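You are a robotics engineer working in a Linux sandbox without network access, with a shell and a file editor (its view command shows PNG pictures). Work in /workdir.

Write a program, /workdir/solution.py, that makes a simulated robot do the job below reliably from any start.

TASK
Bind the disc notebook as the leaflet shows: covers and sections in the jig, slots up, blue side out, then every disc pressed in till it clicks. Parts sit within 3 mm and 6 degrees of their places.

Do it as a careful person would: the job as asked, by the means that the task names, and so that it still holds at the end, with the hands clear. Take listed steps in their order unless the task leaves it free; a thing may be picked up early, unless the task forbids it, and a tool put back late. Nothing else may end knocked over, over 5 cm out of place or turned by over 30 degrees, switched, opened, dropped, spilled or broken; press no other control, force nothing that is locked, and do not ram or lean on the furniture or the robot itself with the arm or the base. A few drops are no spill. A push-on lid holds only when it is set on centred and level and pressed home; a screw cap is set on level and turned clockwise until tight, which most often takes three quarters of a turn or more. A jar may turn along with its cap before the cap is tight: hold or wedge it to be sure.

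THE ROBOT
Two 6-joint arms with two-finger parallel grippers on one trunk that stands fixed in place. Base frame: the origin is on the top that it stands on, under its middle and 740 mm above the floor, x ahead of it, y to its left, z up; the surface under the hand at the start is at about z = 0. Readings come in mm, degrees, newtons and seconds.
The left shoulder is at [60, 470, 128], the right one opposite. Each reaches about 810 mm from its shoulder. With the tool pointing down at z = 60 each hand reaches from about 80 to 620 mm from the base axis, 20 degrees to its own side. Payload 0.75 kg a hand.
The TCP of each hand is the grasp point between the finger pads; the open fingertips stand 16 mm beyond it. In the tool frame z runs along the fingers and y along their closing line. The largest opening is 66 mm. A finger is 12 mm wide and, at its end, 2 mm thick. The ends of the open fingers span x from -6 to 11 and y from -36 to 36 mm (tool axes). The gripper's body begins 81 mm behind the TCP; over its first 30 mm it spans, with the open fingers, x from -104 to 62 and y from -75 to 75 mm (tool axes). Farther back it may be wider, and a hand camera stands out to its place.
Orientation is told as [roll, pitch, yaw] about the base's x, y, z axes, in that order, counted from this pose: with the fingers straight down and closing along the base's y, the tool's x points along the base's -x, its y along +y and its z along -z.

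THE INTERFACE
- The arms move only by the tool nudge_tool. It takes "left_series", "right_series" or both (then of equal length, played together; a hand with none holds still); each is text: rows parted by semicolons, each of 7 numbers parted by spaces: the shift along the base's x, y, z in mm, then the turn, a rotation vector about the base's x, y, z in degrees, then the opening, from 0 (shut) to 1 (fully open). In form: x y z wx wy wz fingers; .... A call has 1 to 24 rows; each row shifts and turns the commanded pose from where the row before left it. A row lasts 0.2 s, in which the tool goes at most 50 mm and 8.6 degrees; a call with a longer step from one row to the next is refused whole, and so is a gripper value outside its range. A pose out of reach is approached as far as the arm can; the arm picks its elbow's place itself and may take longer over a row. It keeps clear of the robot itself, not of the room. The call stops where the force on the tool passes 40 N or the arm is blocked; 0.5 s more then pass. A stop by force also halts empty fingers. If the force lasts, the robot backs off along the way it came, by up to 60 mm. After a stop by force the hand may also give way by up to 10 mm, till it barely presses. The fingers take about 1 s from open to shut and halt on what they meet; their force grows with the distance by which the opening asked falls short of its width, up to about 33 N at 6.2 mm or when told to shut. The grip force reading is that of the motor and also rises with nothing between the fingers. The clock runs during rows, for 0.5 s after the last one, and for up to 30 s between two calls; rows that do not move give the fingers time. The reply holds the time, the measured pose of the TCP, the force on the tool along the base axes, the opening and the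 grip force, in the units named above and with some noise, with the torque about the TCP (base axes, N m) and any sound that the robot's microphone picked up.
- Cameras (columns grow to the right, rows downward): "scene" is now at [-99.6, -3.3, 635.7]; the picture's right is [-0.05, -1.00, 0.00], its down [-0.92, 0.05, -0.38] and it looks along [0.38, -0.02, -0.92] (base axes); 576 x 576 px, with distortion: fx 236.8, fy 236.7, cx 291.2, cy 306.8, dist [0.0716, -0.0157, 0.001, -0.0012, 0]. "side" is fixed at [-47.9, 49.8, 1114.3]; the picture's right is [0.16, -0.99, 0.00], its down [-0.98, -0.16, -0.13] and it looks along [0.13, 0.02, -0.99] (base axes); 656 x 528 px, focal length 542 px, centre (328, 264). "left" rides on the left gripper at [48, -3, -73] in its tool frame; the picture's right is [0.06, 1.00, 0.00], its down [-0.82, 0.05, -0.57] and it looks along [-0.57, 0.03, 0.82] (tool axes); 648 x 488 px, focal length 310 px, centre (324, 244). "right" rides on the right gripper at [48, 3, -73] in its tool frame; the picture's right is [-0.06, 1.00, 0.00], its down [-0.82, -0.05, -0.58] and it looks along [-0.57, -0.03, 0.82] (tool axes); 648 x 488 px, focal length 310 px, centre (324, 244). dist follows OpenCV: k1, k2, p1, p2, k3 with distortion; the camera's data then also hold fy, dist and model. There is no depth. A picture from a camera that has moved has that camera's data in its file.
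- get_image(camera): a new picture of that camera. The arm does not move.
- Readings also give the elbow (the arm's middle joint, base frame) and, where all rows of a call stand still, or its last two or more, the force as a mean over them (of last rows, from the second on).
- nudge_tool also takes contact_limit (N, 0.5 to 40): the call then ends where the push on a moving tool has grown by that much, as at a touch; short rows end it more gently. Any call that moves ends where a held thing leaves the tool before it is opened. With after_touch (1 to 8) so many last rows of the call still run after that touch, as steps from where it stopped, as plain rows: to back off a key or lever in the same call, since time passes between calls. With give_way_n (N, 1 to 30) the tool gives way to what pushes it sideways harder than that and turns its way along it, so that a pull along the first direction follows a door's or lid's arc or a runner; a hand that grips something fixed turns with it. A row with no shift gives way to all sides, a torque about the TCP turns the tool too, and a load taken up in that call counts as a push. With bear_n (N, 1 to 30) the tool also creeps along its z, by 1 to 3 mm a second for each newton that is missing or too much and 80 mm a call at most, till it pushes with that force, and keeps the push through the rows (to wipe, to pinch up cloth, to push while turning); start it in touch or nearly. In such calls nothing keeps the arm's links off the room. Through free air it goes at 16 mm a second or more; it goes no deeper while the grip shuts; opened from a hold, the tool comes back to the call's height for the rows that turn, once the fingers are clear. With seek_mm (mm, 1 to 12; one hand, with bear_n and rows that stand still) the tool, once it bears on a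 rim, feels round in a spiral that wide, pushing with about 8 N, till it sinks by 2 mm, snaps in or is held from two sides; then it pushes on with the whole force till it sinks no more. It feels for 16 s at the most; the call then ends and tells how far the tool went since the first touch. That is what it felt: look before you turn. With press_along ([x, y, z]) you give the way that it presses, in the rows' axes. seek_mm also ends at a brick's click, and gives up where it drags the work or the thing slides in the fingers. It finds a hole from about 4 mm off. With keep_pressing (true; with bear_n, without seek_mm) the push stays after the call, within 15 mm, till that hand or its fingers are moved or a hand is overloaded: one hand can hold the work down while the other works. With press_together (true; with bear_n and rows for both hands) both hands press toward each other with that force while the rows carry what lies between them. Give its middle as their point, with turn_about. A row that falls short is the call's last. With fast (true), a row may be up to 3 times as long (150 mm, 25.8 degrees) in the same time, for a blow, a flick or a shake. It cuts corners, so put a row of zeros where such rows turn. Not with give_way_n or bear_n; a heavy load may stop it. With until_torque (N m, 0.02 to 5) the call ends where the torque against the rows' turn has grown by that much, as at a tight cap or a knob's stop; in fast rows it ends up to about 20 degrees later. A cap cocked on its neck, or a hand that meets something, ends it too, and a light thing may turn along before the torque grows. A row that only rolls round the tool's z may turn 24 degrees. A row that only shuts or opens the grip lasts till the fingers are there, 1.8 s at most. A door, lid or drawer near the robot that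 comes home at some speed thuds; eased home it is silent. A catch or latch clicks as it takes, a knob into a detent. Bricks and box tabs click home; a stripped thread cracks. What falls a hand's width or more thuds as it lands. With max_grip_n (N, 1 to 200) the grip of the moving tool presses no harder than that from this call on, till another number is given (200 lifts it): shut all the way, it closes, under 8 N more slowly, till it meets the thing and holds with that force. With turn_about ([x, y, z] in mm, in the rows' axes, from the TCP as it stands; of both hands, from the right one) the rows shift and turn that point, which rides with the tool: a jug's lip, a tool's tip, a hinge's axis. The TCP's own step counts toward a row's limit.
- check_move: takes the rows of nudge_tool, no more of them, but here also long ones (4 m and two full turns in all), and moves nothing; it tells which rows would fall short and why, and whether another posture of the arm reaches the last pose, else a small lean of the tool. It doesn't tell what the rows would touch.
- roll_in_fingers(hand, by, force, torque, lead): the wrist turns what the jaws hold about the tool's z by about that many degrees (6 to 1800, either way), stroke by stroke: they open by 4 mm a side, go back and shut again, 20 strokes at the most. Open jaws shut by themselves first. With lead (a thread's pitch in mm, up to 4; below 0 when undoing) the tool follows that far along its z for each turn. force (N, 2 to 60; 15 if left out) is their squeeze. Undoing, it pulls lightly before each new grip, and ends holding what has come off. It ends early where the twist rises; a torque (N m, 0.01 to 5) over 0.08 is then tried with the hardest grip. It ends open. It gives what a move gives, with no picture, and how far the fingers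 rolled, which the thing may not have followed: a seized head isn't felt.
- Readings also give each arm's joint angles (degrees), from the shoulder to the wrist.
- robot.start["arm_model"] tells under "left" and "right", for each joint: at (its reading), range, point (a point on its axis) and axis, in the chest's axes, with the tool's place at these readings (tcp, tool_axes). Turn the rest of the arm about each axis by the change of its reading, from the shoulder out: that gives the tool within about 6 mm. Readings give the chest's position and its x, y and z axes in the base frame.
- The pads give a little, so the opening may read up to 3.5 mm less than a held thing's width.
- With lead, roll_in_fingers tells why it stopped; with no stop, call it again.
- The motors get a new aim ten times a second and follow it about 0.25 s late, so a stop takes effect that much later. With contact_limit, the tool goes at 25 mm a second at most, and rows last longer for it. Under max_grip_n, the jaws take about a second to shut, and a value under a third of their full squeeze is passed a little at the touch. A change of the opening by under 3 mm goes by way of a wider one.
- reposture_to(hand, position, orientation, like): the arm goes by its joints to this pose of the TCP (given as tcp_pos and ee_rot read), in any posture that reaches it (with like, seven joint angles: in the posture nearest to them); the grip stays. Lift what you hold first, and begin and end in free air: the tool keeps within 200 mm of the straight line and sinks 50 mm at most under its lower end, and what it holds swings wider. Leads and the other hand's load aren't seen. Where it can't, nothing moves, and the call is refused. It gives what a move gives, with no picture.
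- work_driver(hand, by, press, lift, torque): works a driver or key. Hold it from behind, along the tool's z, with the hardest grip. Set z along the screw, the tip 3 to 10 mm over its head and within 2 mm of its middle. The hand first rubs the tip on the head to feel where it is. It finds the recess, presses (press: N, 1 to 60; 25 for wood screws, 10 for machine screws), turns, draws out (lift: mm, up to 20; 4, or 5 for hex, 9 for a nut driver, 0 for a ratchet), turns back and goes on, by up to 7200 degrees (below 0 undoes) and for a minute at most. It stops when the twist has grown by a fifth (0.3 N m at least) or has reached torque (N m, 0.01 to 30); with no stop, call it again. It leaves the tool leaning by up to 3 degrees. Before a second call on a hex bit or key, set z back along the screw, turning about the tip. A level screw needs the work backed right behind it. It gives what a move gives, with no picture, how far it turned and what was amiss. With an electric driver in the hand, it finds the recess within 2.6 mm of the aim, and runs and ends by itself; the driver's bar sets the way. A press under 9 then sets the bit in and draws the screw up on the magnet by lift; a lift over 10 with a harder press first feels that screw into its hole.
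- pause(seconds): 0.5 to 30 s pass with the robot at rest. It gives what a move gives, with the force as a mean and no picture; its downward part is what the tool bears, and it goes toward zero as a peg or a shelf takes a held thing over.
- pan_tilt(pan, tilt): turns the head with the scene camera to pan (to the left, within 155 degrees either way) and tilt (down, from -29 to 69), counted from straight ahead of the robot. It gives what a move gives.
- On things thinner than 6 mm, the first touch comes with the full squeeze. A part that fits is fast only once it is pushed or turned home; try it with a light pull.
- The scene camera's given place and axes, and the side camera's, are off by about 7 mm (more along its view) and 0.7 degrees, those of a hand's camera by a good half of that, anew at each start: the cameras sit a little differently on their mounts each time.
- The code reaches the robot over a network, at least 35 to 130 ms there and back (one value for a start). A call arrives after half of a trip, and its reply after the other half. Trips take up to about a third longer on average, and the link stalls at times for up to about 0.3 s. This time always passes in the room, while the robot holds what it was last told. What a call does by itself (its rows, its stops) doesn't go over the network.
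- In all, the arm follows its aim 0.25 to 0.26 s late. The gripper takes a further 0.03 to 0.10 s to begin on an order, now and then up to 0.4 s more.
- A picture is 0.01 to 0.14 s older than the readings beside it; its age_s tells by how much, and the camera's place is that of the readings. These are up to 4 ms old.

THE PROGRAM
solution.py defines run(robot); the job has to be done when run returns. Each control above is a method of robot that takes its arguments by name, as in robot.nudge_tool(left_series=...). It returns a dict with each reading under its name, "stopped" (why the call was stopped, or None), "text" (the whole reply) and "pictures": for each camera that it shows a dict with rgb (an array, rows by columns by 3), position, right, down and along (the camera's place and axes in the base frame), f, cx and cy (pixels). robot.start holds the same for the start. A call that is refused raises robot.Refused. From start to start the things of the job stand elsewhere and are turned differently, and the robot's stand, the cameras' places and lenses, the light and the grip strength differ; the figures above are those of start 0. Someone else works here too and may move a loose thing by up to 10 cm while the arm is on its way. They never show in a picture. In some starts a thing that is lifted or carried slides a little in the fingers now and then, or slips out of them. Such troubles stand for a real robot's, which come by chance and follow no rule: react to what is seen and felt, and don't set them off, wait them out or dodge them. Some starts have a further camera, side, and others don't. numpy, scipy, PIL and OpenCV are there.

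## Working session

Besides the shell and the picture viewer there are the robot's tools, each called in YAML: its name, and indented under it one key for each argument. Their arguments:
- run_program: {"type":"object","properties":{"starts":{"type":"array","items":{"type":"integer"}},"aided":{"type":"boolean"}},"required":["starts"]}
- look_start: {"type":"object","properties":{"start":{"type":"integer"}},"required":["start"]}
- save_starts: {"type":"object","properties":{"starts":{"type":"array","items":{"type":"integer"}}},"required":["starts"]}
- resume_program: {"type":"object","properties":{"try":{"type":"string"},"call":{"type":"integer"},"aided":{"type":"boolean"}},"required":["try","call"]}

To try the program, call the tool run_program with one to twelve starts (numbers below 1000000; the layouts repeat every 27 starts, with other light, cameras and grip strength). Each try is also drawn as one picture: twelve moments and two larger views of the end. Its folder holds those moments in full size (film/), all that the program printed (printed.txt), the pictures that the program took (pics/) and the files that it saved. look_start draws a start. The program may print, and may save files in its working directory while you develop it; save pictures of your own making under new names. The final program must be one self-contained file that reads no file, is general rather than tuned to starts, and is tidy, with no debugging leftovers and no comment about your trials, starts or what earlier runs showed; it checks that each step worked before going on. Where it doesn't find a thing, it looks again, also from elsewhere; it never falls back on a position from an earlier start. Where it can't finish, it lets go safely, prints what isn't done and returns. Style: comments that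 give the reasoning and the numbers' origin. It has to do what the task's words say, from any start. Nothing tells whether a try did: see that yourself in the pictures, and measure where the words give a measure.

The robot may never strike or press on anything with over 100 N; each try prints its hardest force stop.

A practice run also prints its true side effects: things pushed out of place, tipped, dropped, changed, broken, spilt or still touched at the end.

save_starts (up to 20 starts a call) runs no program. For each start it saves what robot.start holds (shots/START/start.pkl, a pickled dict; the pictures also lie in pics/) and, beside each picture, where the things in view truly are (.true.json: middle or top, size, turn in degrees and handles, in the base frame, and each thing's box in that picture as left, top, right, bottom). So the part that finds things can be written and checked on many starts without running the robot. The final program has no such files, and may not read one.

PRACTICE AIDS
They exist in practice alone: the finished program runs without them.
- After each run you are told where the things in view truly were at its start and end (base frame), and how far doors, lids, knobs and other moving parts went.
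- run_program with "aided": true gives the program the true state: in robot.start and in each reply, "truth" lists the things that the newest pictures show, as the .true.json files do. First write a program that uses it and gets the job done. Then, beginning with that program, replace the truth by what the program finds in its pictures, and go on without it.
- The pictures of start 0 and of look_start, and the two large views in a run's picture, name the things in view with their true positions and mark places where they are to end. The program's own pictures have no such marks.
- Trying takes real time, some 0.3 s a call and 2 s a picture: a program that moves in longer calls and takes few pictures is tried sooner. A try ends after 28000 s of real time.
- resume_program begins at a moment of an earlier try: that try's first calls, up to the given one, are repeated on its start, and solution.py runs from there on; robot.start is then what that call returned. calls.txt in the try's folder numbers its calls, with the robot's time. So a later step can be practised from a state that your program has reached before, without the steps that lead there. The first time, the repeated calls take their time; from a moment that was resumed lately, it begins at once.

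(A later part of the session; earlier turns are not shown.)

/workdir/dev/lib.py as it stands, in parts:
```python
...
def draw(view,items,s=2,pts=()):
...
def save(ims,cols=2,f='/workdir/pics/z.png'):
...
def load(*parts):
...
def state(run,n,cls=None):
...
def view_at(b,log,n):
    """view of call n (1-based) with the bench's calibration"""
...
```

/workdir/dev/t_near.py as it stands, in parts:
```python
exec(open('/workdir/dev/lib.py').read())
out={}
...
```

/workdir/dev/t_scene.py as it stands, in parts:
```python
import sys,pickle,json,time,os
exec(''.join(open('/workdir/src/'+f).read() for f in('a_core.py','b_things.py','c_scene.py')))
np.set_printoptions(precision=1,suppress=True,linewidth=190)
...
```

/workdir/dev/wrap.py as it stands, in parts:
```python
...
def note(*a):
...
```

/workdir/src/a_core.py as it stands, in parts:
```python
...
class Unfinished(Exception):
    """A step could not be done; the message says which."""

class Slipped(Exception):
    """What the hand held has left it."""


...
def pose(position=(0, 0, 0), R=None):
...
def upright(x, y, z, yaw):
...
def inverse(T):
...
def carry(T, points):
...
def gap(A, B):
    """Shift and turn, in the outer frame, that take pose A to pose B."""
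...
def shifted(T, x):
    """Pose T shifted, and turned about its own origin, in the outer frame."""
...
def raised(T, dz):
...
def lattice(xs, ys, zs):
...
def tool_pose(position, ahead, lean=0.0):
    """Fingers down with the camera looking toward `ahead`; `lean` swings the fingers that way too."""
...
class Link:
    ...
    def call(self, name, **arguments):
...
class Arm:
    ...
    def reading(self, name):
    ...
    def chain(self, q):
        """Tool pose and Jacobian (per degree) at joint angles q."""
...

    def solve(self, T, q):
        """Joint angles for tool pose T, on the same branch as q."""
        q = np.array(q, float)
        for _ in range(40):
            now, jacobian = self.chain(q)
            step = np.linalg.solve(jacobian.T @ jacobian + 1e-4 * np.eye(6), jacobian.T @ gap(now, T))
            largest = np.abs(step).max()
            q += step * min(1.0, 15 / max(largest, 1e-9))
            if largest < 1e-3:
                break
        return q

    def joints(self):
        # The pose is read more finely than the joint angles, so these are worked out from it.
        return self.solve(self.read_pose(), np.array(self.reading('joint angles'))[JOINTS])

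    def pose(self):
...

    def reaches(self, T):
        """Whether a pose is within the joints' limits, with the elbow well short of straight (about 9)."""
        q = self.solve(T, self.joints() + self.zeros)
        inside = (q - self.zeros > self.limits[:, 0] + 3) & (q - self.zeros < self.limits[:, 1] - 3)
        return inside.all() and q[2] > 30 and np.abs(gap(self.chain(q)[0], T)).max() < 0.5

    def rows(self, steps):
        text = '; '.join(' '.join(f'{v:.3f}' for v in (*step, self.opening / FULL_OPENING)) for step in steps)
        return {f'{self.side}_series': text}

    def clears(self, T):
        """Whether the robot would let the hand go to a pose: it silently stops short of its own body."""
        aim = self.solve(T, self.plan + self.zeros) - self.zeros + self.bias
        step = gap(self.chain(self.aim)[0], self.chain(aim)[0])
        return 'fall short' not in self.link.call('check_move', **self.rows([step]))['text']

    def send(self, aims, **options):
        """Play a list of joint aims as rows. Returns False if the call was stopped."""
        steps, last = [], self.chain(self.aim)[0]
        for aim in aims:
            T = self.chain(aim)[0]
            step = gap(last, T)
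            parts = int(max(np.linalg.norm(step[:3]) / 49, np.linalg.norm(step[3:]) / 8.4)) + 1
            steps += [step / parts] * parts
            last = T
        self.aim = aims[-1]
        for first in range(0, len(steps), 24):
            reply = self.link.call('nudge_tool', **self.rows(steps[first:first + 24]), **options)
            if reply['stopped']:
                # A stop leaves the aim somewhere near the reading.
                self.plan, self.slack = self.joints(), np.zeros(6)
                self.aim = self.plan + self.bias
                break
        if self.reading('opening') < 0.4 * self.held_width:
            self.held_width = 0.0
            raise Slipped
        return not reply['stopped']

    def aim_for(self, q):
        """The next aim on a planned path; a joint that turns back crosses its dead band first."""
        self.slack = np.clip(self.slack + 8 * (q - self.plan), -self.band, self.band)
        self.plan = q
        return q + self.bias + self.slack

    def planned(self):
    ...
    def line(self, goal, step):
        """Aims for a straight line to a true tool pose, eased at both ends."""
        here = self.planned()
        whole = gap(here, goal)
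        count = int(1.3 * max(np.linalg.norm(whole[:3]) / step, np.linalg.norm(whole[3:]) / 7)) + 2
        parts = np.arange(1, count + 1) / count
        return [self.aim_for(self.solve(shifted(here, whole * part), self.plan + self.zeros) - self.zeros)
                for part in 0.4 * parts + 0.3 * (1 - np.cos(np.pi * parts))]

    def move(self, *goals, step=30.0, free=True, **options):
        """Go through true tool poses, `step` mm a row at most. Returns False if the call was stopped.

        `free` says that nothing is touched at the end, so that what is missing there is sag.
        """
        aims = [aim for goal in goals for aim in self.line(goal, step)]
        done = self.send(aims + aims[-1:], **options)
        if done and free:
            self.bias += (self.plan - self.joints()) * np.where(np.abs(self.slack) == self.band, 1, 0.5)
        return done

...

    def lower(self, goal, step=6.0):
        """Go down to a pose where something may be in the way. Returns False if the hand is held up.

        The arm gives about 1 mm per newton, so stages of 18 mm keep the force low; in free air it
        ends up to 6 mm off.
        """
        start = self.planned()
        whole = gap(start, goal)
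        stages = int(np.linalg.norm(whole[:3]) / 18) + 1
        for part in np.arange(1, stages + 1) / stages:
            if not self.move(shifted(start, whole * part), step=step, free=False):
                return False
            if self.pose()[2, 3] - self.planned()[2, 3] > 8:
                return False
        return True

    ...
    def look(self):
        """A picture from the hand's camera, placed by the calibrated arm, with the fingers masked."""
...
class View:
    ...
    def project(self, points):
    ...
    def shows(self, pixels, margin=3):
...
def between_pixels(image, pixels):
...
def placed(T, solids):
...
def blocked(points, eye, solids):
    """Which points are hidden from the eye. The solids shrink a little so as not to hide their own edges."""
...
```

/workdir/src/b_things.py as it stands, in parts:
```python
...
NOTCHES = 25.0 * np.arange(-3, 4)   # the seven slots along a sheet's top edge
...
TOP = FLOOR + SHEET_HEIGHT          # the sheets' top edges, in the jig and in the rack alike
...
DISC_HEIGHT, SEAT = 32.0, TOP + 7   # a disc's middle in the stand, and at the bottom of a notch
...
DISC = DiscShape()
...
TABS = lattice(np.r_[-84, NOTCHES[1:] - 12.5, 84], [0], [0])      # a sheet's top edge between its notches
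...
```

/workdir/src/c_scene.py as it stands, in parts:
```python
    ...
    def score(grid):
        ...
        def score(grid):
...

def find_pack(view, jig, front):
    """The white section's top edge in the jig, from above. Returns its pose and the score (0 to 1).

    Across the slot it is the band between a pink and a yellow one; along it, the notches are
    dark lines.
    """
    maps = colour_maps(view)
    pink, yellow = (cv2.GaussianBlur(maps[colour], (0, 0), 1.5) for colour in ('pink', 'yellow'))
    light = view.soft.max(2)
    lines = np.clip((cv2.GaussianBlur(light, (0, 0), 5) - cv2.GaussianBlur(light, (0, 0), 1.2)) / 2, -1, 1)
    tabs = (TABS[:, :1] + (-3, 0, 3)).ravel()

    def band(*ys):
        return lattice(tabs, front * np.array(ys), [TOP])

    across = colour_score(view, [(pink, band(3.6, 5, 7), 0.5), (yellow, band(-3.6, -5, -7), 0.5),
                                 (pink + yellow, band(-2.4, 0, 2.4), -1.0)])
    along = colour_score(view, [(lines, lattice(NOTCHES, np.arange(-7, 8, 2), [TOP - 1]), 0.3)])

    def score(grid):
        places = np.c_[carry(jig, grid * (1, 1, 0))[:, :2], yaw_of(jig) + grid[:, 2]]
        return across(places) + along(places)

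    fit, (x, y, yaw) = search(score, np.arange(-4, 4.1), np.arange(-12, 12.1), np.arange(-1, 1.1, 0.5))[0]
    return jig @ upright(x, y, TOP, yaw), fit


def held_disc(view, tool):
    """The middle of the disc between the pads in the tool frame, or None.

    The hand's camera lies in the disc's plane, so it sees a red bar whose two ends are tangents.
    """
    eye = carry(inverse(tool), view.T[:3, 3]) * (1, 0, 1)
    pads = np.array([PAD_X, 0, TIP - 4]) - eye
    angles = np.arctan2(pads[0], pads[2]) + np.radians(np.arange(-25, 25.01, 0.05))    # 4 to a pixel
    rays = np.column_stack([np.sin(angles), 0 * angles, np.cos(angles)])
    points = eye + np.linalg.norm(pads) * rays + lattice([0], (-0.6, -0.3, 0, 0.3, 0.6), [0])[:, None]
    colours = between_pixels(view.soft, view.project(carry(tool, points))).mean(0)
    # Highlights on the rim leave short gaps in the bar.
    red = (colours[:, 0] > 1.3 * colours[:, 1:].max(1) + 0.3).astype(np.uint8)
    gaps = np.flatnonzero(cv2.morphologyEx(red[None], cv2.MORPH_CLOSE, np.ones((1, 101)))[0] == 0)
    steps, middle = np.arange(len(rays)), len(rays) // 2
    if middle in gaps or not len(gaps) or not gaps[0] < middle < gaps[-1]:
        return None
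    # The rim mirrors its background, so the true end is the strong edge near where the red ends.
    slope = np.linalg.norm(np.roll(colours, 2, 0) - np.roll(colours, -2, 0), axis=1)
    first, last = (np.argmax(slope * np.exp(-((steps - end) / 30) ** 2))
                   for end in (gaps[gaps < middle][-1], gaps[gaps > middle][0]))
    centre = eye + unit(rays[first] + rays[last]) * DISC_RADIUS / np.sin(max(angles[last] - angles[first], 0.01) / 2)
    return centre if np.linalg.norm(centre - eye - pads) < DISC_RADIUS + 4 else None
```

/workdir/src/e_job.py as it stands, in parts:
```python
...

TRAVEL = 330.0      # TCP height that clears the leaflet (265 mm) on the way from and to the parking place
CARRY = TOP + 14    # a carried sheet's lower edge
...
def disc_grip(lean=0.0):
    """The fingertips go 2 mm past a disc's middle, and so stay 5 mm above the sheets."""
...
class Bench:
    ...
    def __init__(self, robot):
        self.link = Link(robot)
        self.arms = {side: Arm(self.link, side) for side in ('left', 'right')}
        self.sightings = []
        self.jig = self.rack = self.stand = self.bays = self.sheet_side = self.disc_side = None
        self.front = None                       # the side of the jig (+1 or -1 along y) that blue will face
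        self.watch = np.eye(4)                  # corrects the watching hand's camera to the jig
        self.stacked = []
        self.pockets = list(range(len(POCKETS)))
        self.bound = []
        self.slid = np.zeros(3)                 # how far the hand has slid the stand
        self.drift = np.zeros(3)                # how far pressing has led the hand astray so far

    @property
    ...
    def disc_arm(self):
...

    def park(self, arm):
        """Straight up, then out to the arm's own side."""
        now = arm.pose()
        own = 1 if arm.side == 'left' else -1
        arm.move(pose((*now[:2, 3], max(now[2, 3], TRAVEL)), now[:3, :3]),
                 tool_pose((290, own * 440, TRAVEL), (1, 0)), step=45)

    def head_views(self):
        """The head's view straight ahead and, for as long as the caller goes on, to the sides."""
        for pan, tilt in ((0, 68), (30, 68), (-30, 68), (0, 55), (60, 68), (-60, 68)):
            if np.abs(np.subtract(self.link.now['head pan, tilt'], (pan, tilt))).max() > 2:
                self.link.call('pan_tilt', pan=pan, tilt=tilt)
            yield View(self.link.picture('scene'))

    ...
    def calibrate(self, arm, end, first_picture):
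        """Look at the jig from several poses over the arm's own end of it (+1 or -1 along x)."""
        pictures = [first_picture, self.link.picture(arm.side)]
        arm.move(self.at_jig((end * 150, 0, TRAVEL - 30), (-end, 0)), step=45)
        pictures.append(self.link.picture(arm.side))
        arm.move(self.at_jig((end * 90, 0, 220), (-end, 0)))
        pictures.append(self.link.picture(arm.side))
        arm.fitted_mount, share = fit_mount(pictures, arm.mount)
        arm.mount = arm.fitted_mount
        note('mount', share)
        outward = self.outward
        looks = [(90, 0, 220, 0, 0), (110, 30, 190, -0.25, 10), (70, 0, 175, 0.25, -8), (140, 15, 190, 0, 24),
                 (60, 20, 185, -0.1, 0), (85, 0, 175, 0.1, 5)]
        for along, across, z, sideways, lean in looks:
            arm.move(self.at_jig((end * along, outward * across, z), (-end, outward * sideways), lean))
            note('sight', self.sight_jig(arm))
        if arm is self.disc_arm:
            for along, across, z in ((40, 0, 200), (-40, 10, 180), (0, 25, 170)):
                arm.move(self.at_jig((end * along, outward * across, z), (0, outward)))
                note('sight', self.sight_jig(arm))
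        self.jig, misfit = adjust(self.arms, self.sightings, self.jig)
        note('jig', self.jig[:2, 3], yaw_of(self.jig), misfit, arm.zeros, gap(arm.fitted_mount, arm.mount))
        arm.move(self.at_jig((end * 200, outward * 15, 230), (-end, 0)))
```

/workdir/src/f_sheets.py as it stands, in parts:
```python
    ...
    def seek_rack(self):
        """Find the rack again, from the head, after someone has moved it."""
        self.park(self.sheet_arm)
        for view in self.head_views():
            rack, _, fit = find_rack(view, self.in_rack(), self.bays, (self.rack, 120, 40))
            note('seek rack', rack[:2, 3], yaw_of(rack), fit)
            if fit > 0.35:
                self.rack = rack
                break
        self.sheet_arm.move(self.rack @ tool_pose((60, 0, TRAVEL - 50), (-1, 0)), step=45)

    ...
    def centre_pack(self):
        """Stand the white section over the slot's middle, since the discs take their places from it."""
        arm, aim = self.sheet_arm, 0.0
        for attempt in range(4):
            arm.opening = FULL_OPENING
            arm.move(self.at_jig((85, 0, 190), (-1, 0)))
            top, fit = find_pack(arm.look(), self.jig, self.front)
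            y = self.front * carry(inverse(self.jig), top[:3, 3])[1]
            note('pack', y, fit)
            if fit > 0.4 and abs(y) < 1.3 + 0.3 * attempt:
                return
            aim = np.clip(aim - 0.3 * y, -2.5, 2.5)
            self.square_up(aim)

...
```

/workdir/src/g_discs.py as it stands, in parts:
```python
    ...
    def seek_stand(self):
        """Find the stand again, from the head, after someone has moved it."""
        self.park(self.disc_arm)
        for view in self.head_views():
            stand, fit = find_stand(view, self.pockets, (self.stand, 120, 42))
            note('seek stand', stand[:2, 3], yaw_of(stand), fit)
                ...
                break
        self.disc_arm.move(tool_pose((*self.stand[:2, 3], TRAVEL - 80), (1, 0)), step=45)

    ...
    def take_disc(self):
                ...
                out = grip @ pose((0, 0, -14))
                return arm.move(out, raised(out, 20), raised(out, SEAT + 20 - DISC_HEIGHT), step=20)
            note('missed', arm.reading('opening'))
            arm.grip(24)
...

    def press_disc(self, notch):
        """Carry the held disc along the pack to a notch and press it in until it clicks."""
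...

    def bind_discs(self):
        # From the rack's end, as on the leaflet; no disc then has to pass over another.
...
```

```bash
cd /workdir && cat > dev/t_x.py <<'EOF'
exec(open('/workdir/dev/lib.py').read())
st,log=load('019_start12')
for n in (6,7): print(log[n-1][1]['right_series'].replace('; ','\n')[:600])
EOF
python3 dev/t_x.py; grep -v "stops so far\|stopped in" runs/019_start17/printed.txt | cut -c1-150 | grep -v truth
```

```text
-22.783 -3.269 -41.924 0.084 0.076 0.203 1.000
-22.783 -3.269 -41.924 0.084 0.076 0.203 1.000
-22.783 -3.269 -41.924 0.084 0.076 0.203 1.000
-22.783 -3.269 -41.924 0.084 0.076 0.203 1.000
-22.783 -3.269 -41.924 0.084 0.076 0.203 1.000
-22.783 -3.269 -41.924 0.084 0.076 0.203 1.000
-22.783 -3.269 -41.924 0.084 0.076 0.203 1.000
-22.783 -3.269 -41.924 0.084 0.076 0.203 1.000
-22.783 -3.269 -41.924 0.084 0.076 0.203 1.000
-22.783 -3.269 -41.924 0.084 0.076 0.203 1.000
-22.783 -3.269 -41.924 0.084 0.076 0.203 1.000
-22.783 -3.269 -41.924 0.084 0.076 0.203 1.000
-22.783 -3.269 -41.924 0.084 0.076 0
13.476 -10.612 12.789 0.045 0.032 6.658 1.000
12.853 -6.788 15.176 0.090 0.098 6.551 1.000
15.634 -3.953 16.681 -0.285 -0.989 5.708 1.000
7.862 1.614 17.528 0.259 0.843 6.075 1.000
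8.963 5.503 16.719 0.305 0.036 5.292 1.000
7.837 13.300 13.569 1.184 -0.140 4.646 1.000
5.077 7.242 15.004 0.054 -0.011 3.937 1.000
3.671 7.448 12.763 0.045 -0.013 3.173 1.000
2.477 6.606 9.985 0.034 -0.012 2.375 1.000
0.000 0.000 0.000 0.000 0.000 0.000 1.000
[9] mount 1.0
[11] sight 0.88
[13] sight 0.92
[15] sight 0.9
[17] sight 0.87
[19] sight 0.64
[21] sight 0.91
[21] jig [ 99.52 -45.59] 90.27 [0.33 0.36 0.33 0.60 0.18] [ 1.11  0.23  0.46 -4.27  1.81 -0.30] [ 0.06 -0.29  0.09 -0.20  0.01  0.02]
[27] mount 0.83
[29] sight 0.8
[31] sight 0.75
[33] sight 0.85
[35] sight 0.76
[37] sight 0.83
[39] sight 0.81
[41] sight 0.77
[43] sight 0.8
[45] sight 0.81
[45] jig [101.96 -46.09] 90.61 [0.32 0.34 0.36 0.65 0.19 0.53 0.41 0.19 0.30 0.53 0.42 0.47 0.48 0.55] [-0.68 -0.02  0.53  4.11 -0.82  0.07] [-0.20  0
[46] CHECKPOINT calibrated wall 81 sim 71.2
[50] rack [ 79.76 214.69 110.82] 83.0 0.75
[50] black [-0.04  2.59 -0.41 -1.21  0.28 -0.13] 0.7 1.0
[50] front 1.0 1.0
[52] post [-3.19  1.27  0.57  0.22  0.56  0.27] 0.67
[56] rack [ 79.69 214.53 110.62] 83.02 0.69
[56] black [-0.37  2.75 -0.61 -1.33  0.02  0.10] 0.7 0.99
[59] last look [ 0.12 -0.02  0.23 -0.21 -1.43 -0.36] 0.77 1.0
[62] taken [ 0.17  0.98 -1.04 -0.09  0.08 -0.23] 1.9
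[65] in hand [ 5.14 -2.89 -0.60 -0.42 -0.21  2.33] 0.67
[72] in hand [-4.29 -1.20  0.09 -0.74  0.10  0.03] 0.8
[78] lowered [-0.91  0.56  0.57  0.36  0.21 -0.54] [-0.3, -0.9, 2.6] 14.58
[81] seated -0.09 -5.51 109.53 0.91
[81] CHECKPOINT black wall 136 sim 128.3
[85] rack [ 79.60 214.63 110.63] 83.02 0.78
[85] yellow [-0.32  0.10 -1.02  0.23  0.07  0.03] 0.91 1.0
[88] last look [-0.00 -0.00  0.70 -0.03  0.40 -0.03] 0.97 1.0
[91] taken [ 0.35  1.74 -1.75 -0.01  0.22 -0.05] 5.3
[94] in hand [-1.75  0.05  0.52  0.09 -0.13  0.00] 0.95
[101] in hand [-0.73  0.77  0.21 -0.11  0.20 -0.22] 0.9
[105] lowered [-1.68 -0.63  1.24 -0.08 -0.23 -0.15] [-0.5, -2.6, 2.3] 32.96
[116] pinch [ 0.06  0.07  0.58  0.04 -0.07 -0.14] 7.7 [-0.43  0.58 -1.24  0.21  0.61  0.02]
[120] seated -0.13 0.57 111.29 0.86
[120] CHECKPOINT yellow wall 203 sim 198.8
[124] rack [ 79.29 214.45 110.55] 83.04 0.69
[124] white [-0.05  0.08 -0.18  0.34  0.16  0.00] 0.95 1.0
[129] last look [-0.46  0.06  0.83  0.02  0.51  0.09] 0.98 0.83
[132] taken [ 0.21 -0.27 -0.45 -0.17 -0.16  0.01] 5.8
[135] in hand [-0.84  0.42 -1.99  0.41 -0.04 -0.05] 0.95
[141] in hand [-0.41  0.62  0.44  0.31 -0.01 -0.02] 0.98
[145] lowered [-0.13 -0.18  1.39 -0.30 -0.08 -0.15] [-1.1, -2.9, 3.1] 30.86
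[155] pinch [ 0.07 -0.35  0.58 -0.21 -0.01  0.11] 13.4 [ 0.38 -0.02 -0.70 -0.01 -0.00  0.11]
[159] seated -0.48 0.53 112.61 0.85
[159] CHECKPOINT white wall 270 sim 270.7
[163] rack [ 79.56 214.45 110.91] 83.01 0.83
[163] pink [-0.10  0.03 -1.45  0.11  0.12 -0.08] 0.93 1.0
[166] last look [ 0.15 -0.03  0.58 -0.06  0.21  0.03] 0.84 1.0
[169] taken [ 0.05  1.91 -1.62  0.22 -0.06  0.22] 5.3
[172] in hand [-2.00  0.10  0.94  0.00  0.36  0.00] 0.98
[178] in hand [-0.33  0.53  0.09 -0.02 -0.07  0.05] 0.97
[183] lowered [-0.34  0.11  2.61 -0.28 -0.20  0.04] [0.3, -1.6, 2.2] 34.65
[195] pinch [-0.23  0.08 -0.27  0.06  0.07  0.10] 19.6 [-0.13  0.96 -2.67  0.47  0.30  0.04]
[199] seated -0.31 0.89 113.49 0.83
[199] CHECKPOINT pink wall 331 sim 344.4
[203] rack [ 81.76 214.39 113.61] 83.02 0.88
[203] blue [ 0.02 -0.06  0.37  1.82  0.05 -0.04] 0.92 0.82
[207] last look [-0.36  0.04  0.20 -0.11 -0.72  0.13] 0.61 0.58
[210] taken [-1.17  0.64 -0.07  0.04  0.21 -0.55] 1.9
[213] in hand [ -1.24   0.30 -11.80   0.21   0.12   0.11] 0.92
[219] in hand [ 1.59 -0.69  0.42 -0.13 -0.26  0.45] 0.87
[228] lowered [-0.70  0.92  0.94 -0.07  0.08 -0.09] [-0.2, -0.2, 3.5] 20.56
[238] pinch [-0.09 -0.03  0.34 -0.03 -0.03 -0.07] 21.8 [ 0.18 -0.33 -0.46 -0.04 -0.03  0.02]
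[242] seated -0.09 -0.24 110.77 0.84
[242] CHECKPOINT blue wall 419 sim 424.5
[244] pack -0.75 0.97
[244] CHECKPOINT centred wall 422 sim 426.8
[249] stand [  27.00 -269.00] -102.4 0.95
[251] stand [  27.00 -269.00] -102.4 0.96
[251] disc 1 [ 0.97 -0.53  1.76  1.00 -0.23  0.13] 0.58
[252] grip angle 0 235.82
[256] last look [-0.85 -0.65  0.07 -1.95  0.42 -0.35] 0.69
[259] taken [ 0.96 -1.38 -1.85 -0.28 -0.11 -0.78] 3.9
[260] slid [-6.00 12.00  0.00] [ 2.57 -3.08 -1.59 -0.45 -0.37 -0.46] [3.7, -5.7, 0.7]
[265] held [ 4.26 -0.00 13.86] pack [  0.14   0.75 112.00   0.00   0.00   0.00] 1.08
[268] over [-0.12  0.14 14.66]
[269] TEXT heard: snap
[269] press [-0.17 -0.19 -0.11] [-0.2, 4.6, 14.1]
[273] CHECKPOINT disc 1 wall 474 sim 483.6
[275] stand [  25.40 -261.00] -102.9 0.81
[277] stand [  25.40 -260.60] -102.8 0.83
[277] disc 4 [ 1.07 -1.84 -0.68 -1.19  0.27 -0.74] 0.64
[278] grip angle 0 238.97
[282] last look [-1.02  0.01  0.19 -1.81  0.44 -1.49] 0.78
[285] taken [ 0.24 -0.32  0.63  0.02  0.14 -0.24] 3.9
[290] held [ 3.03 -0.00 19.27] pack [  0.64   0.86 112.00   0.00   0.00  -0.10] 0.96
[296] over [ 0.35  1.13 15.43]
[297] TEXT heard: snap
[297] press [-0.63 -0.62 -2.55] [0.0, 1.8, 10.6]
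[301] CHECKPOINT disc 2 wall 518 sim 534.5
[303] stand [  23.00 -261.00] -103.6 0.96
[305] stand [  22.60 -261.00] -103.4 0.96
[305] disc 2 [ 1.31  0.03  2.72  1.65 -0.39 -0.70] 0.61
[306] grip angle 0 211.4
[310] last look [-0.48 -0.32  0.05 -0.39  0.10 -0.66] 0.44
[313] stand [  23.60 -261.00] -103.7 0.96
[315] stand [  22.80 -261.00] -103.7 0.96
[315] disc 2 [ 1.23 -0.37  3.63 -0.60  0.16  1.46] 0.62
[316] grip angle 0 211.19
[321] last look [-0.99 -0.81  0.04 -2.82  0.61 -1.93] 0.56
[324] taken [ 1.54 -0.22 -0.04 -0.09  0.10 -0.24] 3.9
[329] held [ 3.86 -0.00 19.21] pack [  0.59   0.91 112.00   0.00   0.00  -0.20] 0.89
[334] over [ 0.59  0.80 14.06]
[335] TEXT heard: snap
[335] press [-0.67 -0.67 -1.41] [-0.7, 2.3, 12.2]
[339] CHECKPOINT disc 3 wall 568 sim 597.7
[341] stand [  24.40 -260.60] -105.6 0.81
[343] stand [  26.00 -258.20] -108.0 0.83
[343] disc 5 [ 1.03 -1.88 -1.68 -2.23  0.62  4.17] 0.61
[344] grip angle 0 199.08
[348] last look [-1.30 -0.48 -0.07 -2.34  0.58 -1.56] 0.76
[351] taken [ 0.97 -1.55 -0.05 -0.11 -0.15 -0.63] 3.9
[356] held [ 5.10 -0.00 13.27] pack [  0.54   1.01 112.00   0.00   0.00  -0.15] 0.76
[359] over [ 1.03  1.24 15.49]
[360] TEXT heard: snap
[360] press [-0.84  0.15 -0.01] [-1.1, -1.8, 15.6]
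[364] CHECKPOINT disc 4 wall 603 sim 641.3
[366] stand [  22.00 -262.60] -104.4 0.98
[368] stand [  22.60 -261.60] -104.5 0.94
[368] disc 3 [ 2.53 -1.02  2.98  1.47 -0.37 -0.19] 0.58
[369] grip angle 0 178.95
[373] last look [-1.15 -0.80 -0.03 -2.14  0.56 -0.81] 0.55
[376] taken [ 0.13 -0.71 -0.78 -0.32 -0.22 -0.31] 3.9
[382] held [ 3.18 -0.00 17.11] pack [  0.59   1.01 112.00   0.00   0.00  -0.23] 0.69
[385] over [ 1.04  0.56 14.88]
[386] TEXT heard: snap
[386] press [-1.02 -0.14 -0.79] [-0.1, -1.7, 15.4]
[390] CHECKPOINT disc 5 wall 644 sim 688.3
[392] stand [  27.00 -261.60] -108.5 0.82
[394] stand [  24.60 -261.60] -105.1 0.83
[394] disc 6 [-0.27 -0.80  1.25  0.85 -0.23  0.79] 0.54
[396] seek stand [   9.60 -255.00] -103.7 0.99
[399] stand [  23.20 -263.00] -104.2 0.82
[401] stand [  23.60 -262.60] -103.6 0.82
[401] disc 6 [ 0.09 -0.69  0.16  1.64 -0.40  0.36] 0.54
[403] seek stand [  10.10 -255.70] -104.4 0.99
[406] stand [  22.90 -263.70] -103.3 0.82
[408] stand [  24.90 -261.70] -105.5 0.83
[408] disc 6 [ 1.06 -1.11  1.13 -0.13  0.03  1.37] 0.6
[410] grip angle 7 159.66
[413] last look [-1.20  0.30 -0.46  1.30 -0.33 -0.27] 0.62
[416] taken [ 0.12 -1.30 -0.07 -0.06 -0.22 -0.46] 3.9
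[420] held [ 2.93 -0.00 16.55] pack [  0.69   5.26 112.00   0.00   0.00  -0.25] 0.64
[422] over [ 1.96  0.43 14.41]
[423] press [2.58 0.25 8.37] [0.3, -2.3, 26.6]
[424] press [ 3.56 -1.37  6.30] [-0.3, -4.4, 33.8]
[428] held [ 3.37 -0.00 14.02] pack [  0.75   0.26 112.00   0.00   0.00  -0.05] 0.63
[432] over [ 2.43  0.70 15.43]
[433] TEXT heard: snap
[433] press [-0.33 -1.12 -1.04] [-0.6, -5.0, 15.4]
[437] CHECKPOINT disc 6 wall 715 sim 769.2
[439] stand [  19.90 -265.70] -107.5 0.99
[441] stand [  26.50 -262.70] -101.7 0.99
[441] disc 0 [-0.37 -0.82  0.75 -0.30  0.06 -2.42] 0.55
[442] grip angle 0 278.04
[446] last look [-0.02 -0.58  0.06 -1.27  0.32 -2.29] 0.68
[449] taken [ 0.89 -0.18 -0.14  0.06 -0.00 -0.28] 3.9
[454] held [ 2.73 -0.00 15.81] pack [  0.57   3.26 112.00   0.00   0.00  -0.10] 0.55
[456] over [ 2.49  1.19 14.98]
[457] press [ 3.71 -0.22  8.33] [-0.1, -2.9, 29.2]
[458] press [ 4.85 -1.15  4.92] [-1.2, -5.1, 34.9]
[461] held [ 3.20 -0.00 10.73] pack [  0.19   5.15 112.00   0.00   0.00   0.13] 0.62
[464] over [ 2.11  1.41 15.05]
[465] press [ 3.80 -0.13  9.86] [-0.4, -3.1, 30.1]
[466] press [ 4.87 -0.76  6.71] [-0.7, -6.4, 34.0]
[471] held [ 3.21 -0.00  8.08] pack [  0.60   4.76 112.00   0.00   0.00  -0.20] 0.59
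[472] over [ 2.08  1.18 15.44]
[473] press [3.30 0.46 9.01] [-1.8, -4.7, 28.0]
[474] press [4.75 0.08 5.76] [-1.8, -5.0, 33.6]
[478] held [ 3.65 -0.00  4.41] pack [  0.30   4.90 112.00   0.00   0.00   0.15] 0.55
[480] over [ 1.88  1.85 15.61]
[481] press [3.16 0.41 9.52] [-0.5, -4.3, 28.6]
[482] press [ 4.95 -0.44  7.07] [-1.8, -6.7, 35.0]
[486] held [ 4.04 -0.00  1.31] pack [  0.46   3.86 112.00   0.00   0.00  -0.50] 0.49
[489] over [ 2.13  1.47 14.49]
[490] press [3.56 0.44 9.95] [-1.6, -3.8, 30.5]
[491] press [5.24 0.40 7.90] [-0.3, -2.3, 0.4]
[496] held None pack [  0.19   5.25 112.00   0.00   0.00   0.05] 0.46
[501] over [ 2.61  1.35 14.76]
[502] press [ 4.85 -0.49 11.48] [-0.8, -4.6, 31.4]
[503] press [ 5.15 -0.66 11.22] [0.0, -3.0, -0.1]
Traceback (most recent call last):
  File "solution.py", line 1477, in run
    try: main(r)
         ~~~~^^^
  File "solution.py", line 1490, in main
    b.bind_discs()
    ~~~~~~~~~~~~^^
  File "solution.py", line 1439, in bind_discs
    self.press_disc(notch)
    ~~~~~~~~~~~~~~~^^^^^^^
  File "solution.py", line 1432, in press_disc
    raise Unfinished('a disc did not click in')
<run_path>.Unfinished: a disc did not click in
```

View /workdir/runs/019_start17/film.png

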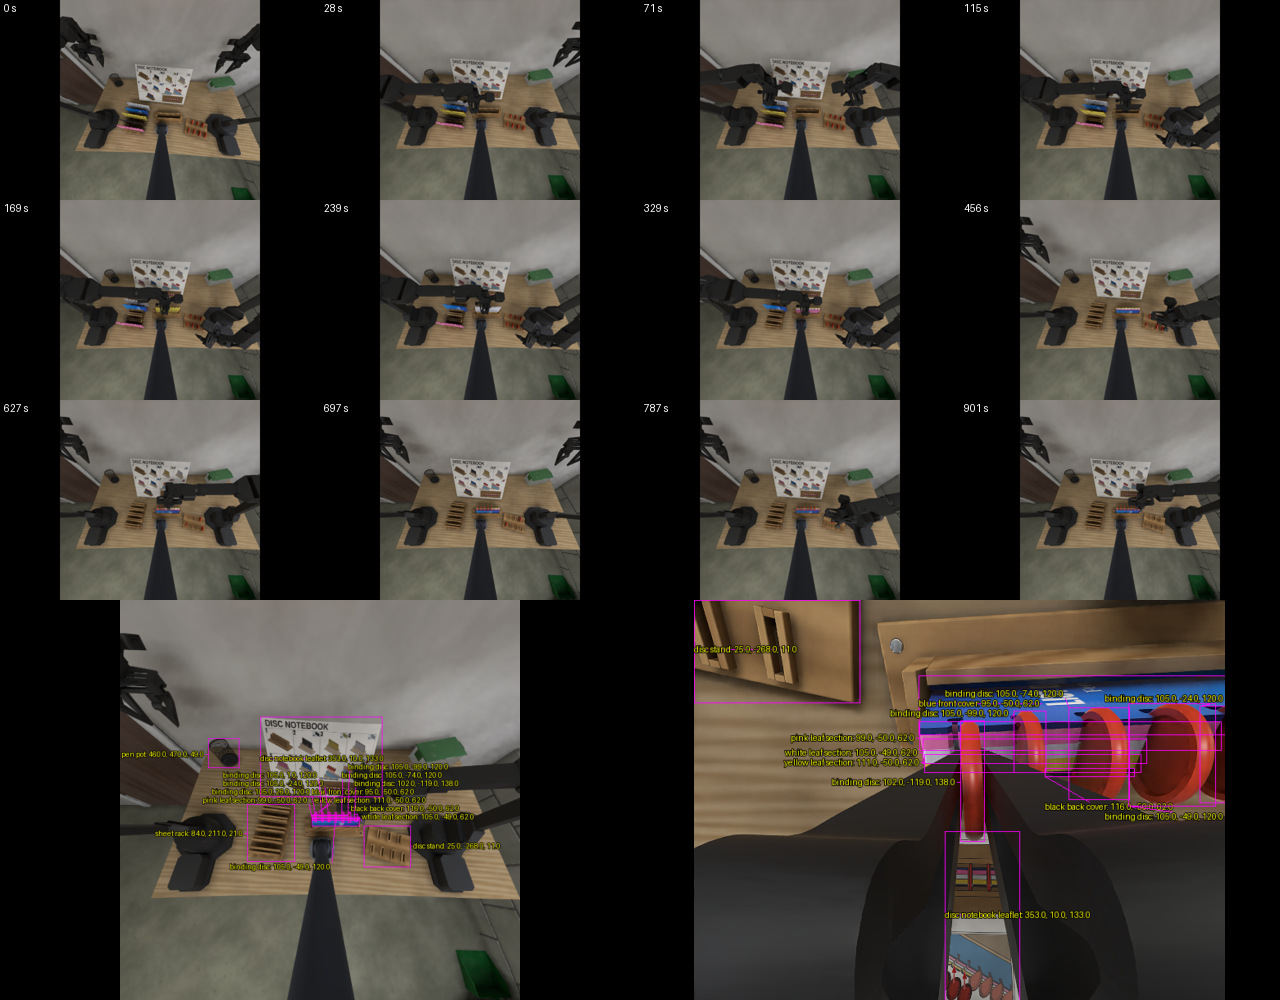

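```bash
cd /workdir && cat > dev/t_x.py <<'EOF'
exec(open('/workdir/dev/lib.py').read())
st,log=load('019_start17'); b=state('019_start17',437)
ims=[]
for n in (265,356,420,461):
    v=view_at(b,log,n); top,fit=find_pack(v,b.jig,b.front)
    ims.append(draw(v,[],1,carry(top,lattice((TABS[:,:1]+(-3,0,3)).ravel(),[-5,0,5],[0]))))
save(ims)
EOF
python3 dev/t_x.py
```

```text
(no output)
```

View /workdir/pics/z.png

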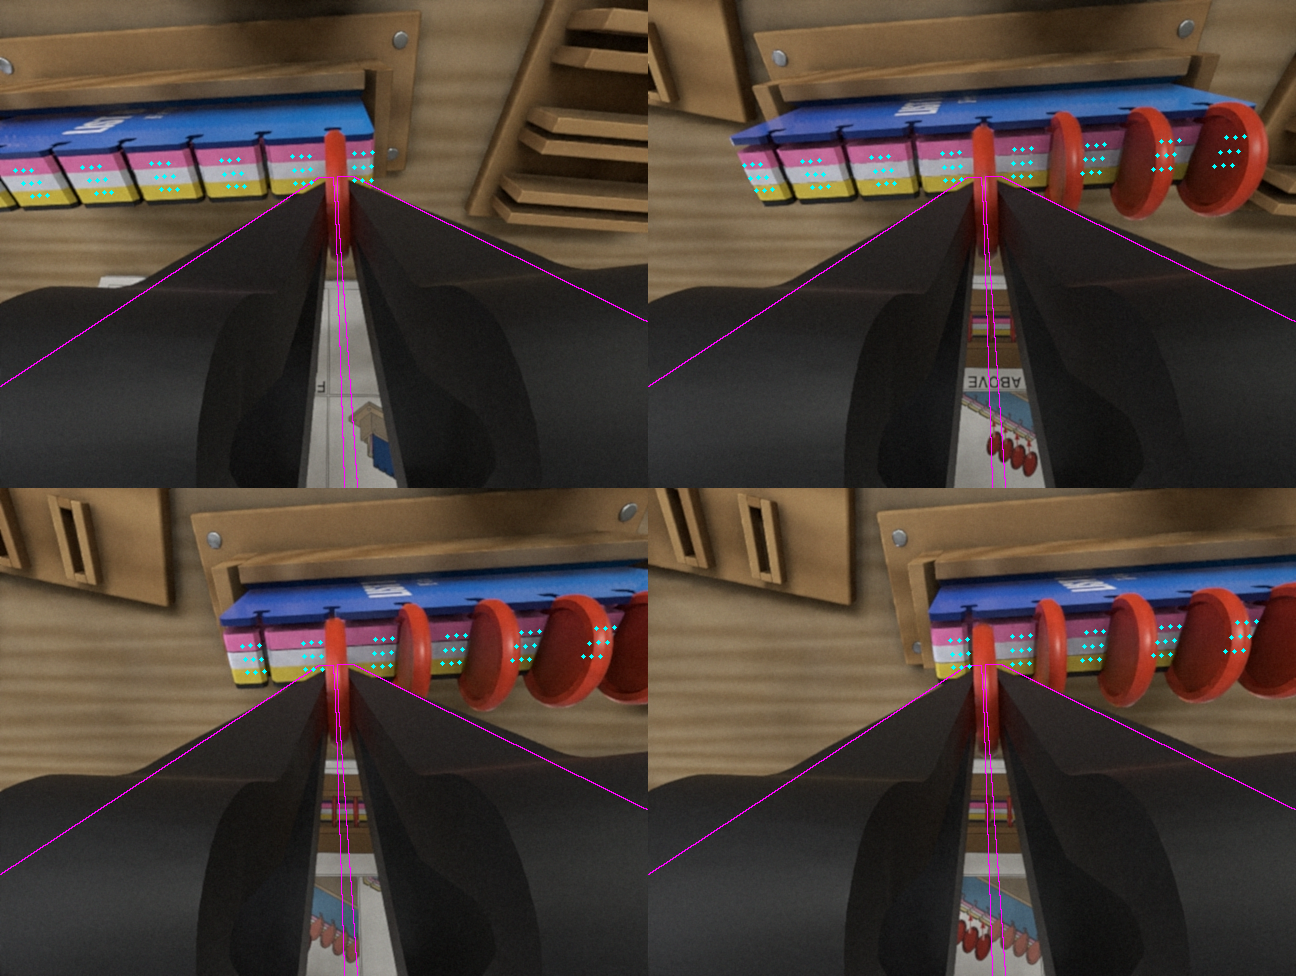

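```bash
cd /workdir && cat > dev/ed.py <<'EOF'
def sub(f,a,b,n=1):
    f='/workdir/src/'+f if '/' not in f else f
    s=open(f).read(); assert s.count(a)>=1,(f,a); open(f,'w').write(s.replace(a,b) if n==0 else s.replace(a,b,n))
def between(f,a,b,new):
    f='/workdir/src/'+f if '/' not in f else f
    s=open(f).read(); i=s.index(a); j=s.index(b,i) if b else len(s); open(f,'w').write(s[:i]+new+s[j:])
EOF
python3 - <<'EOF'
exec(open('/workdir/dev/ed.py').read())
sub('a_core.py','''class Slipped(Exception):''','''class Blocked(Unfinished):
    """A move through what should have been free air was stopped."""


class Slipped(Exception):''')
between('a_core.py','    def solve(self, T, q):','    def joints(self):','''    def solve(self, T, q, low=-np.inf, high=np.inf):
        """Joint angles for tool pose T, on the same branch as q. At a bound, the tool's direction gives way."""
        q = np.clip(q, low, high)
        weights = np.array([1, 1, 1, 0.5, 0.5, 0.5])
        for _ in range(40):
            now, jacobian = self.chain(q)
            jacobian, miss = jacobian * weights[:, None], gap(now, T) * weights
            for _ in range(3):
                step = np.linalg.solve(jacobian.T @ jacobian + 1e-4 * np.eye(6), jacobian.T @ miss)
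                held = ((q <= low) & (step < 0)) | ((q >= high) & (step > 0))
                if not held.any():
                    break
                jacobian[:, held] = 0
            largest = np.abs(step).max()
            q = np.clip(q + step * min(1.0, 15 / max(largest, 1e-9)), low, high)
            if largest < 1e-3:
                break
        return q

    def joints_for(self, T):
        """The joint readings for a true tool pose, 4 degrees inside the limits and with the elbow bent."""
        low, high = (self.limits + (4, -4)).T
        low[2] = 28.0       # the arm is straight at about 9
        return self.solve(T, self.plan + self.zeros, low + self.zeros, high + self.zeros) - self.zeros

''')
between('a_core.py','    def reaches(self, T):','    def rows(self','''    def reaches(self, T):
        return np.abs(gap(self.chain(self.joints_for(T) + self.zeros)[0], T)).max() < 0.1

''')
sub('a_core.py','''it silently stops short of its own body."""
        aim = self.solve(T, self.plan + self.zeros) - self.zeros + self.bias
        step = gap(self.chain(self.aim)[0], self.chain(aim)[0])
''','''it stops short of its own body."""
        step = gap(self.chain(self.aim)[0], self.chain(self.joints_for(T) + self.bias)[0])
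''')
between('a_core.py','    def send(self, aims','    def aim_for','''    def send(self, aims):
        """Play a list of joint aims as rows. Returns False if the call was stopped or fell short."""
        steps, last = [], self.chain(self.aim)[0]
        for aim in aims:
            T = self.chain(aim)[0]
            step = gap(last, T)
            parts = int(max(np.linalg.norm(step[:3]) / 49, np.linalg.norm(step[3:]) / 8.4)) + 1
            steps += [step / parts] * parts
            last = T
        self.aim = aims[-1]
        for first in range(0, len(steps), 24):
            reply = self.link.call('nudge_tool', **self.rows(steps[first:first + 24]))
            done = not reply['stopped'] and 'out of reach' not in reply['text']
            if not done:
                # A stop puts the aim on the reading; a row that falls short leaves it where it got to.
                self.plan, self.slack = self.joints(), np.zeros(6)
                self.aim = self.plan + (0 if reply['stopped'] else self.bias)
                break
        if self.reading('opening') < 0.4 * self.held_width:
            self.held_width = 0.0
            raise Slipped
        return done

''')
sub('a_core.py','''        return [self.aim_for(self.solve(shifted(here, whole * part), self.plan + self.zeros) - self.zeros)
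''','''        return [self.aim_for(self.joints_for(shifted(here, whole * part)))
''')
between('a_core.py','    def move(self, *goals','    def lower(self','''    def push(self, *goals, step):
        """Go through true tool poses, `step` mm a row at most. Returns False if the call ended early."""
        aims = [aim for goal in goals for aim in self.line(goal, step)]
        return self.send(aims + aims[-1:])

    def learn(self, share):
        """In free air, what the joints are short of the plan is sag, which is under 3 degrees."""
        self.bias = np.clip(self.bias + share * (self.plan - self.joints()), -3, 3)

    def move(self, *goals, step=30.0):
        """Go through true tool poses in free air."""
        if not self.push(*goals, step=step):
            raise Blocked(f'the {self.side} hand was stopped on its way')
        self.learn(np.where(np.abs(self.slack) == self.band, 1, 0.5))

    def settle(self, goal, within=0.7):
        """Go to a pose exactly, in free air, ready to go on downward.

        A joint's lag repeats only if it always comes in from the same side, so each try backs
        every joint off by a quarter degree and brings it in again, slowly. Height may be three
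        times as far off as `within`.
        """
        q = self.joints_for(goal)
        down = np.linalg.solve(self.chain(q)[1], [0, 0, -1, 0, 0, 0])
        way = np.where(down < 0, -1, 1)
        back = q - 0.25 * way - 2 * down
        for gain in (1.0, 0.6, 0.5, 0.5, 0.5, 0.5):
            aims = self.line(self.chain(back + self.zeros)[0], 20)
            self.plan, self.slack = q, way * self.band
            first, last = back + self.bias - self.slack, q + self.bias + self.slack
            done = self.send(aims + list(np.linspace(first, last, 6)) + [last])
            miss = gap(self.pose(), self.planned())
            if not done or (gain < 1 and np.linalg.norm(miss[:3]) > 8):
                raise Blocked(f'something held the {self.side} hand back')
            if np.linalg.norm(miss[:3] * (1, 1, 1 / 3)) < within and np.linalg.norm(miss[3:]) < 0.3 + 0.3 * within:
                return
            self.learn(gain)

''')
sub('a_core.py',"self.move(shifted(start, whole * part), step=step, free=False)","self.push(shifted(start, whole * part), step=step)")
import re,glob
for f in glob.glob('/workdir/src/*.py'):
    s=open(f).read(); s=re.sub(r'arm\.move\((.*), free=False\)',r'arm.push(\1)',s); s=s.replace('return arm.move(','arm.move(@@'); 
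    s=re.sub(r'( +)arm\.move\(@@(.*)\n',r'\1arm.move(\2\n\1return\n',s); open(f,'w').write(s)
sub('e_job.py',"TRAVEL = 330.0      # TCP height that clears the leaflet (265 mm) on the way from and to the parking place",
 "TRAVEL = 235.0      # TCP height for long moves: over the sheets, and the hand's body over the leaflet (265 mm)")
between('e_job.py','    def park(self','    def head_views','''    def park(self, arm):
        """Straight up, then out to the arm's own side, where it hides nothing from the head."""
        now = arm.pose()
        own = 1 if arm.side == 'left' else -1
        arm.move(raised(now, max(TRAVEL - 15 - now[2, 3], 0)), tool_pose((260, own * 440, TRAVEL + 30), (1, 0)), step=45)

''')
sub('e_job.py',"end * 150, 0, TRAVEL - 30)","end * 150, 0, TRAVEL + 15)")
sub('f_sheets.py',"tool_pose((60, 0, TRAVEL - 50)","tool_pose((60, 0, TRAVEL)")
sub('g_discs.py',"TRAVEL - 80)","TRAVEL)")
sub('e_job.py',"        self.drift = np.zeros(3)                # how far pressing has led the hand astray so far\n",
 "        self.pack = np.zeros(2)                 # the white section's top edge in the jig's frame, as last seen\n")
between('c_scene.py','def find_pack','def held_disc','''def find_pack(view, jig, front, last, discs=()):
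    """The middle of the white section's top edge, as x and y in the jig's frame, and a score.

    Across the slot it lies between a step to pink and a step to yellow; along it, the notches are
    dark lines. Only steps count, since the discs tint and shade the sheets. `last` is where it
    was, and `discs` are the poses of the discs that hide parts of it.
    """
    red, green, blue = cv2.split(2 * np.log(view.soft + 2))
    pink, yellow, light = np.clip(red - green, -0.2, 0.6), np.clip(green - blue, -0.2, 0.8), view.soft.max(2)
    lines = np.clip((cv2.GaussianBlur(light, (0, 0), 5) - cv2.GaussianBlur(light, (0, 0), 1.2)) / 2, -1, 1)
    solids = [solid for T in discs for solid in placed(T, DISC.solids)]

    def in_sight(xs):
        points = carry(jig, lattice(xs, [last[1]], [TOP])[:, None] + lattice((-2, 2), (-5, 0, 5), [0])).reshape(-1, 3)
        seen = view.shows(view.project(points)) & ~blocked(points, view.T[:3, 3], solids)
        return xs[seen.reshape(len(xs), -1).all(1)]

    def mean(image, xs, ys, shifts):
        points = carry(jig, lattice(xs, ys, [TOP]) + shifts[:, None])
        return between_pixels(image, view.project(points)).mean(1) if len(xs) else np.zeros(len(shifts))

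    tabs, notches = in_sight((TABS[:, :1] + np.arange(-4, 5, 2)).ravel()), in_sight(NOTCHES)
    ys, step = lattice([last[0]], np.arange(-12, 12.01, 0.1), [0]), np.array([0.5, 1.2, 2.0])
    across = sum(mean(image, tabs, side * (3 + step), ys) - mean(image, tabs, side * (3 - step), ys)
                 for image, side in ((pink, front), (yellow, -front)))
    xs = lattice(np.arange(-4, 4.01, 0.1), [ys[np.argmax(across), 1]], [-1])
    along = mean(lines, notches, np.arange(-7, 8, 2), xs) - 0.01 * (xs[:, 0] - last[0]) ** 2
    return xs[np.argmax(along), :2], float(across.max())


''')
sub('f_sheets.py','''            top, fit = find_pack(arm.look(), self.jig, self.front)
            y = self.front * carry(inverse(self.jig), top[:3, 3])[1]
''','''            (_, y), fit = find_pack(arm.look(), self.jig, self.front, self.pack)
            y *= self.front
''')
between('g_discs.py','    def press_disc','    def bind_discs','''    def seat(self, notch):
        """A disc's pose at the bottom of a notch, with its y pointing away from the robot."""
        return self.jig @ upright(self.pack[0] + notch, self.pack[1], SEAT, 0 if self.outward > 0 else 180)

    def press_disc(self, notch):
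        """Carry the held disc along the pack to a notch and press it in until it clicks."""
        arm = self.disc_arm
        # The far notches are in reach only with the wrist drawn back toward the robot.
        grip = disc_grip(next((lean for lean in range(0, 25, 4)
                               if arm.reaches(raised(self.seat(notch), 22) @ disc_grip(lean))), 25))
        arm.move(raised(self.seat(-140), 30) @ grip, raised(self.seat(notch), 24) @ grip, step=25)
        clicks = self.link.clicks
        # A notch takes a disc from about 2 mm off, so further tries go round in steps of that size.
        for offset in ((0, 0), (0, 0), (2, 0), (-2, 0), (0, 2.5), (0, -2.5), (3.5, 0), (-3.5, 0)):
            arm.settle(raised(self.seat(notch), 20) @ grip, 1.0)
            view, tool = arm.look(), arm.pose()
            centre = held_disc(view, tool)
            if centre is not None:
                grip = pose(-grip[:3, :3] @ centre, grip[:3, :3])
            discs = [self.seat(other) for other in self.bound] + [tool @ inverse(grip)]
            pack, fit = find_pack(view, self.jig, self.front, self.pack, discs)
            note('held', centre, 'pack', pack, fit)
            if fit > 0.3:
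                self.pack = pack
            goal = self.seat(notch) @ pose((*offset, 0)) @ grip
            arm.settle(raised(goal, 15), 0.5)
            note('over', (inverse(self.jig)[:3, :3] @ gap(goal, arm.pose())[:3]))
            for depth in (7, 16):       # about 5 and 14 N
                arm.push(raised(goal, -depth), step=3)
                note('press', inverse(self.jig)[:3, :3] @ gap(goal, arm.pose())[:3], arm.reading('contact_force'))
                if self.link.clicks > clicks:
                    arm.push(raised(goal, -2), step=5)
                    arm.grip(16)
                    arm.move(raised(arm.planned(), 30), step=8)
                    self.bound.append(notch)
                    return
                if gap(goal, arm.pose())[2] > 6:
                    break               # it stands beside the notch, and more force would only shift it in the fingers
            arm.move(raised(goal, 20), step=6)
        raise Unfinished('a disc did not click in')

''')
EOF
cat > dev/t_x.py <<'EOF'
exec(open('/workdir/dev/lib.py').read())
for runs,cp,ns in ((('019_start17',),437,(265,290,329,356,382,420,428,454,461,471)),(('013_start0','018_start0'),417,(306,334,359,383,411))):
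    st,log=load(*runs); b=state(runs[-1],cp); b.pack=np.zeros(2)
    for k,n in enumerate(ns):
        v=view_at(b,log,n); t=b.disc_arm.pose(); x=carry(inverse(b.jig),t[:3,3])[0]
        discs=[b.seat(o) for o in NOTCHES if o>x+12]+[t@inverse(disc_grip())]
        print(n,find_pack(v,b.jig,b.front,b.pack,discs))
EOF
python3 dev/t_x.py; grep -n "arm.move\|arm.push" src/f_sheets.py src/g_discs.py | grep -n "free\|@@"
```

```text
265 (array([ 0.60, -0.20]), 1.1512823104858398)
290 (array([ 0.90, -0.60]), 1.1054370403289795)
329 (array([ 0.70, -0.40]), 1.0911829471588135)
356 (array([ 1.00, -0.50]), 1.0934312343597412)
382 (array([ 0.70, -0.40]), 1.1006715297698975)
420 (array([ 0.40, -0.70]), 1.0973761081695557)
428 (array([ 0.10, -0.70]), 1.1198614835739136)Traceback (most recent call last):
  File "/workdir/dev/t_x.py", line 7, in <module>
    print(n,find_pack(v,b.jig,b.front,b.pack,discs))
            ~~~~~~~~~^^^^^^^^^^^^^^^^^^^^^^^^^^^^^^
  File "<string>", line 843, in find_pack
  File "<string>", line 835, in mean
ValueError: operands could not be broadcast together with shapes (0,) (81,1,3) 
```

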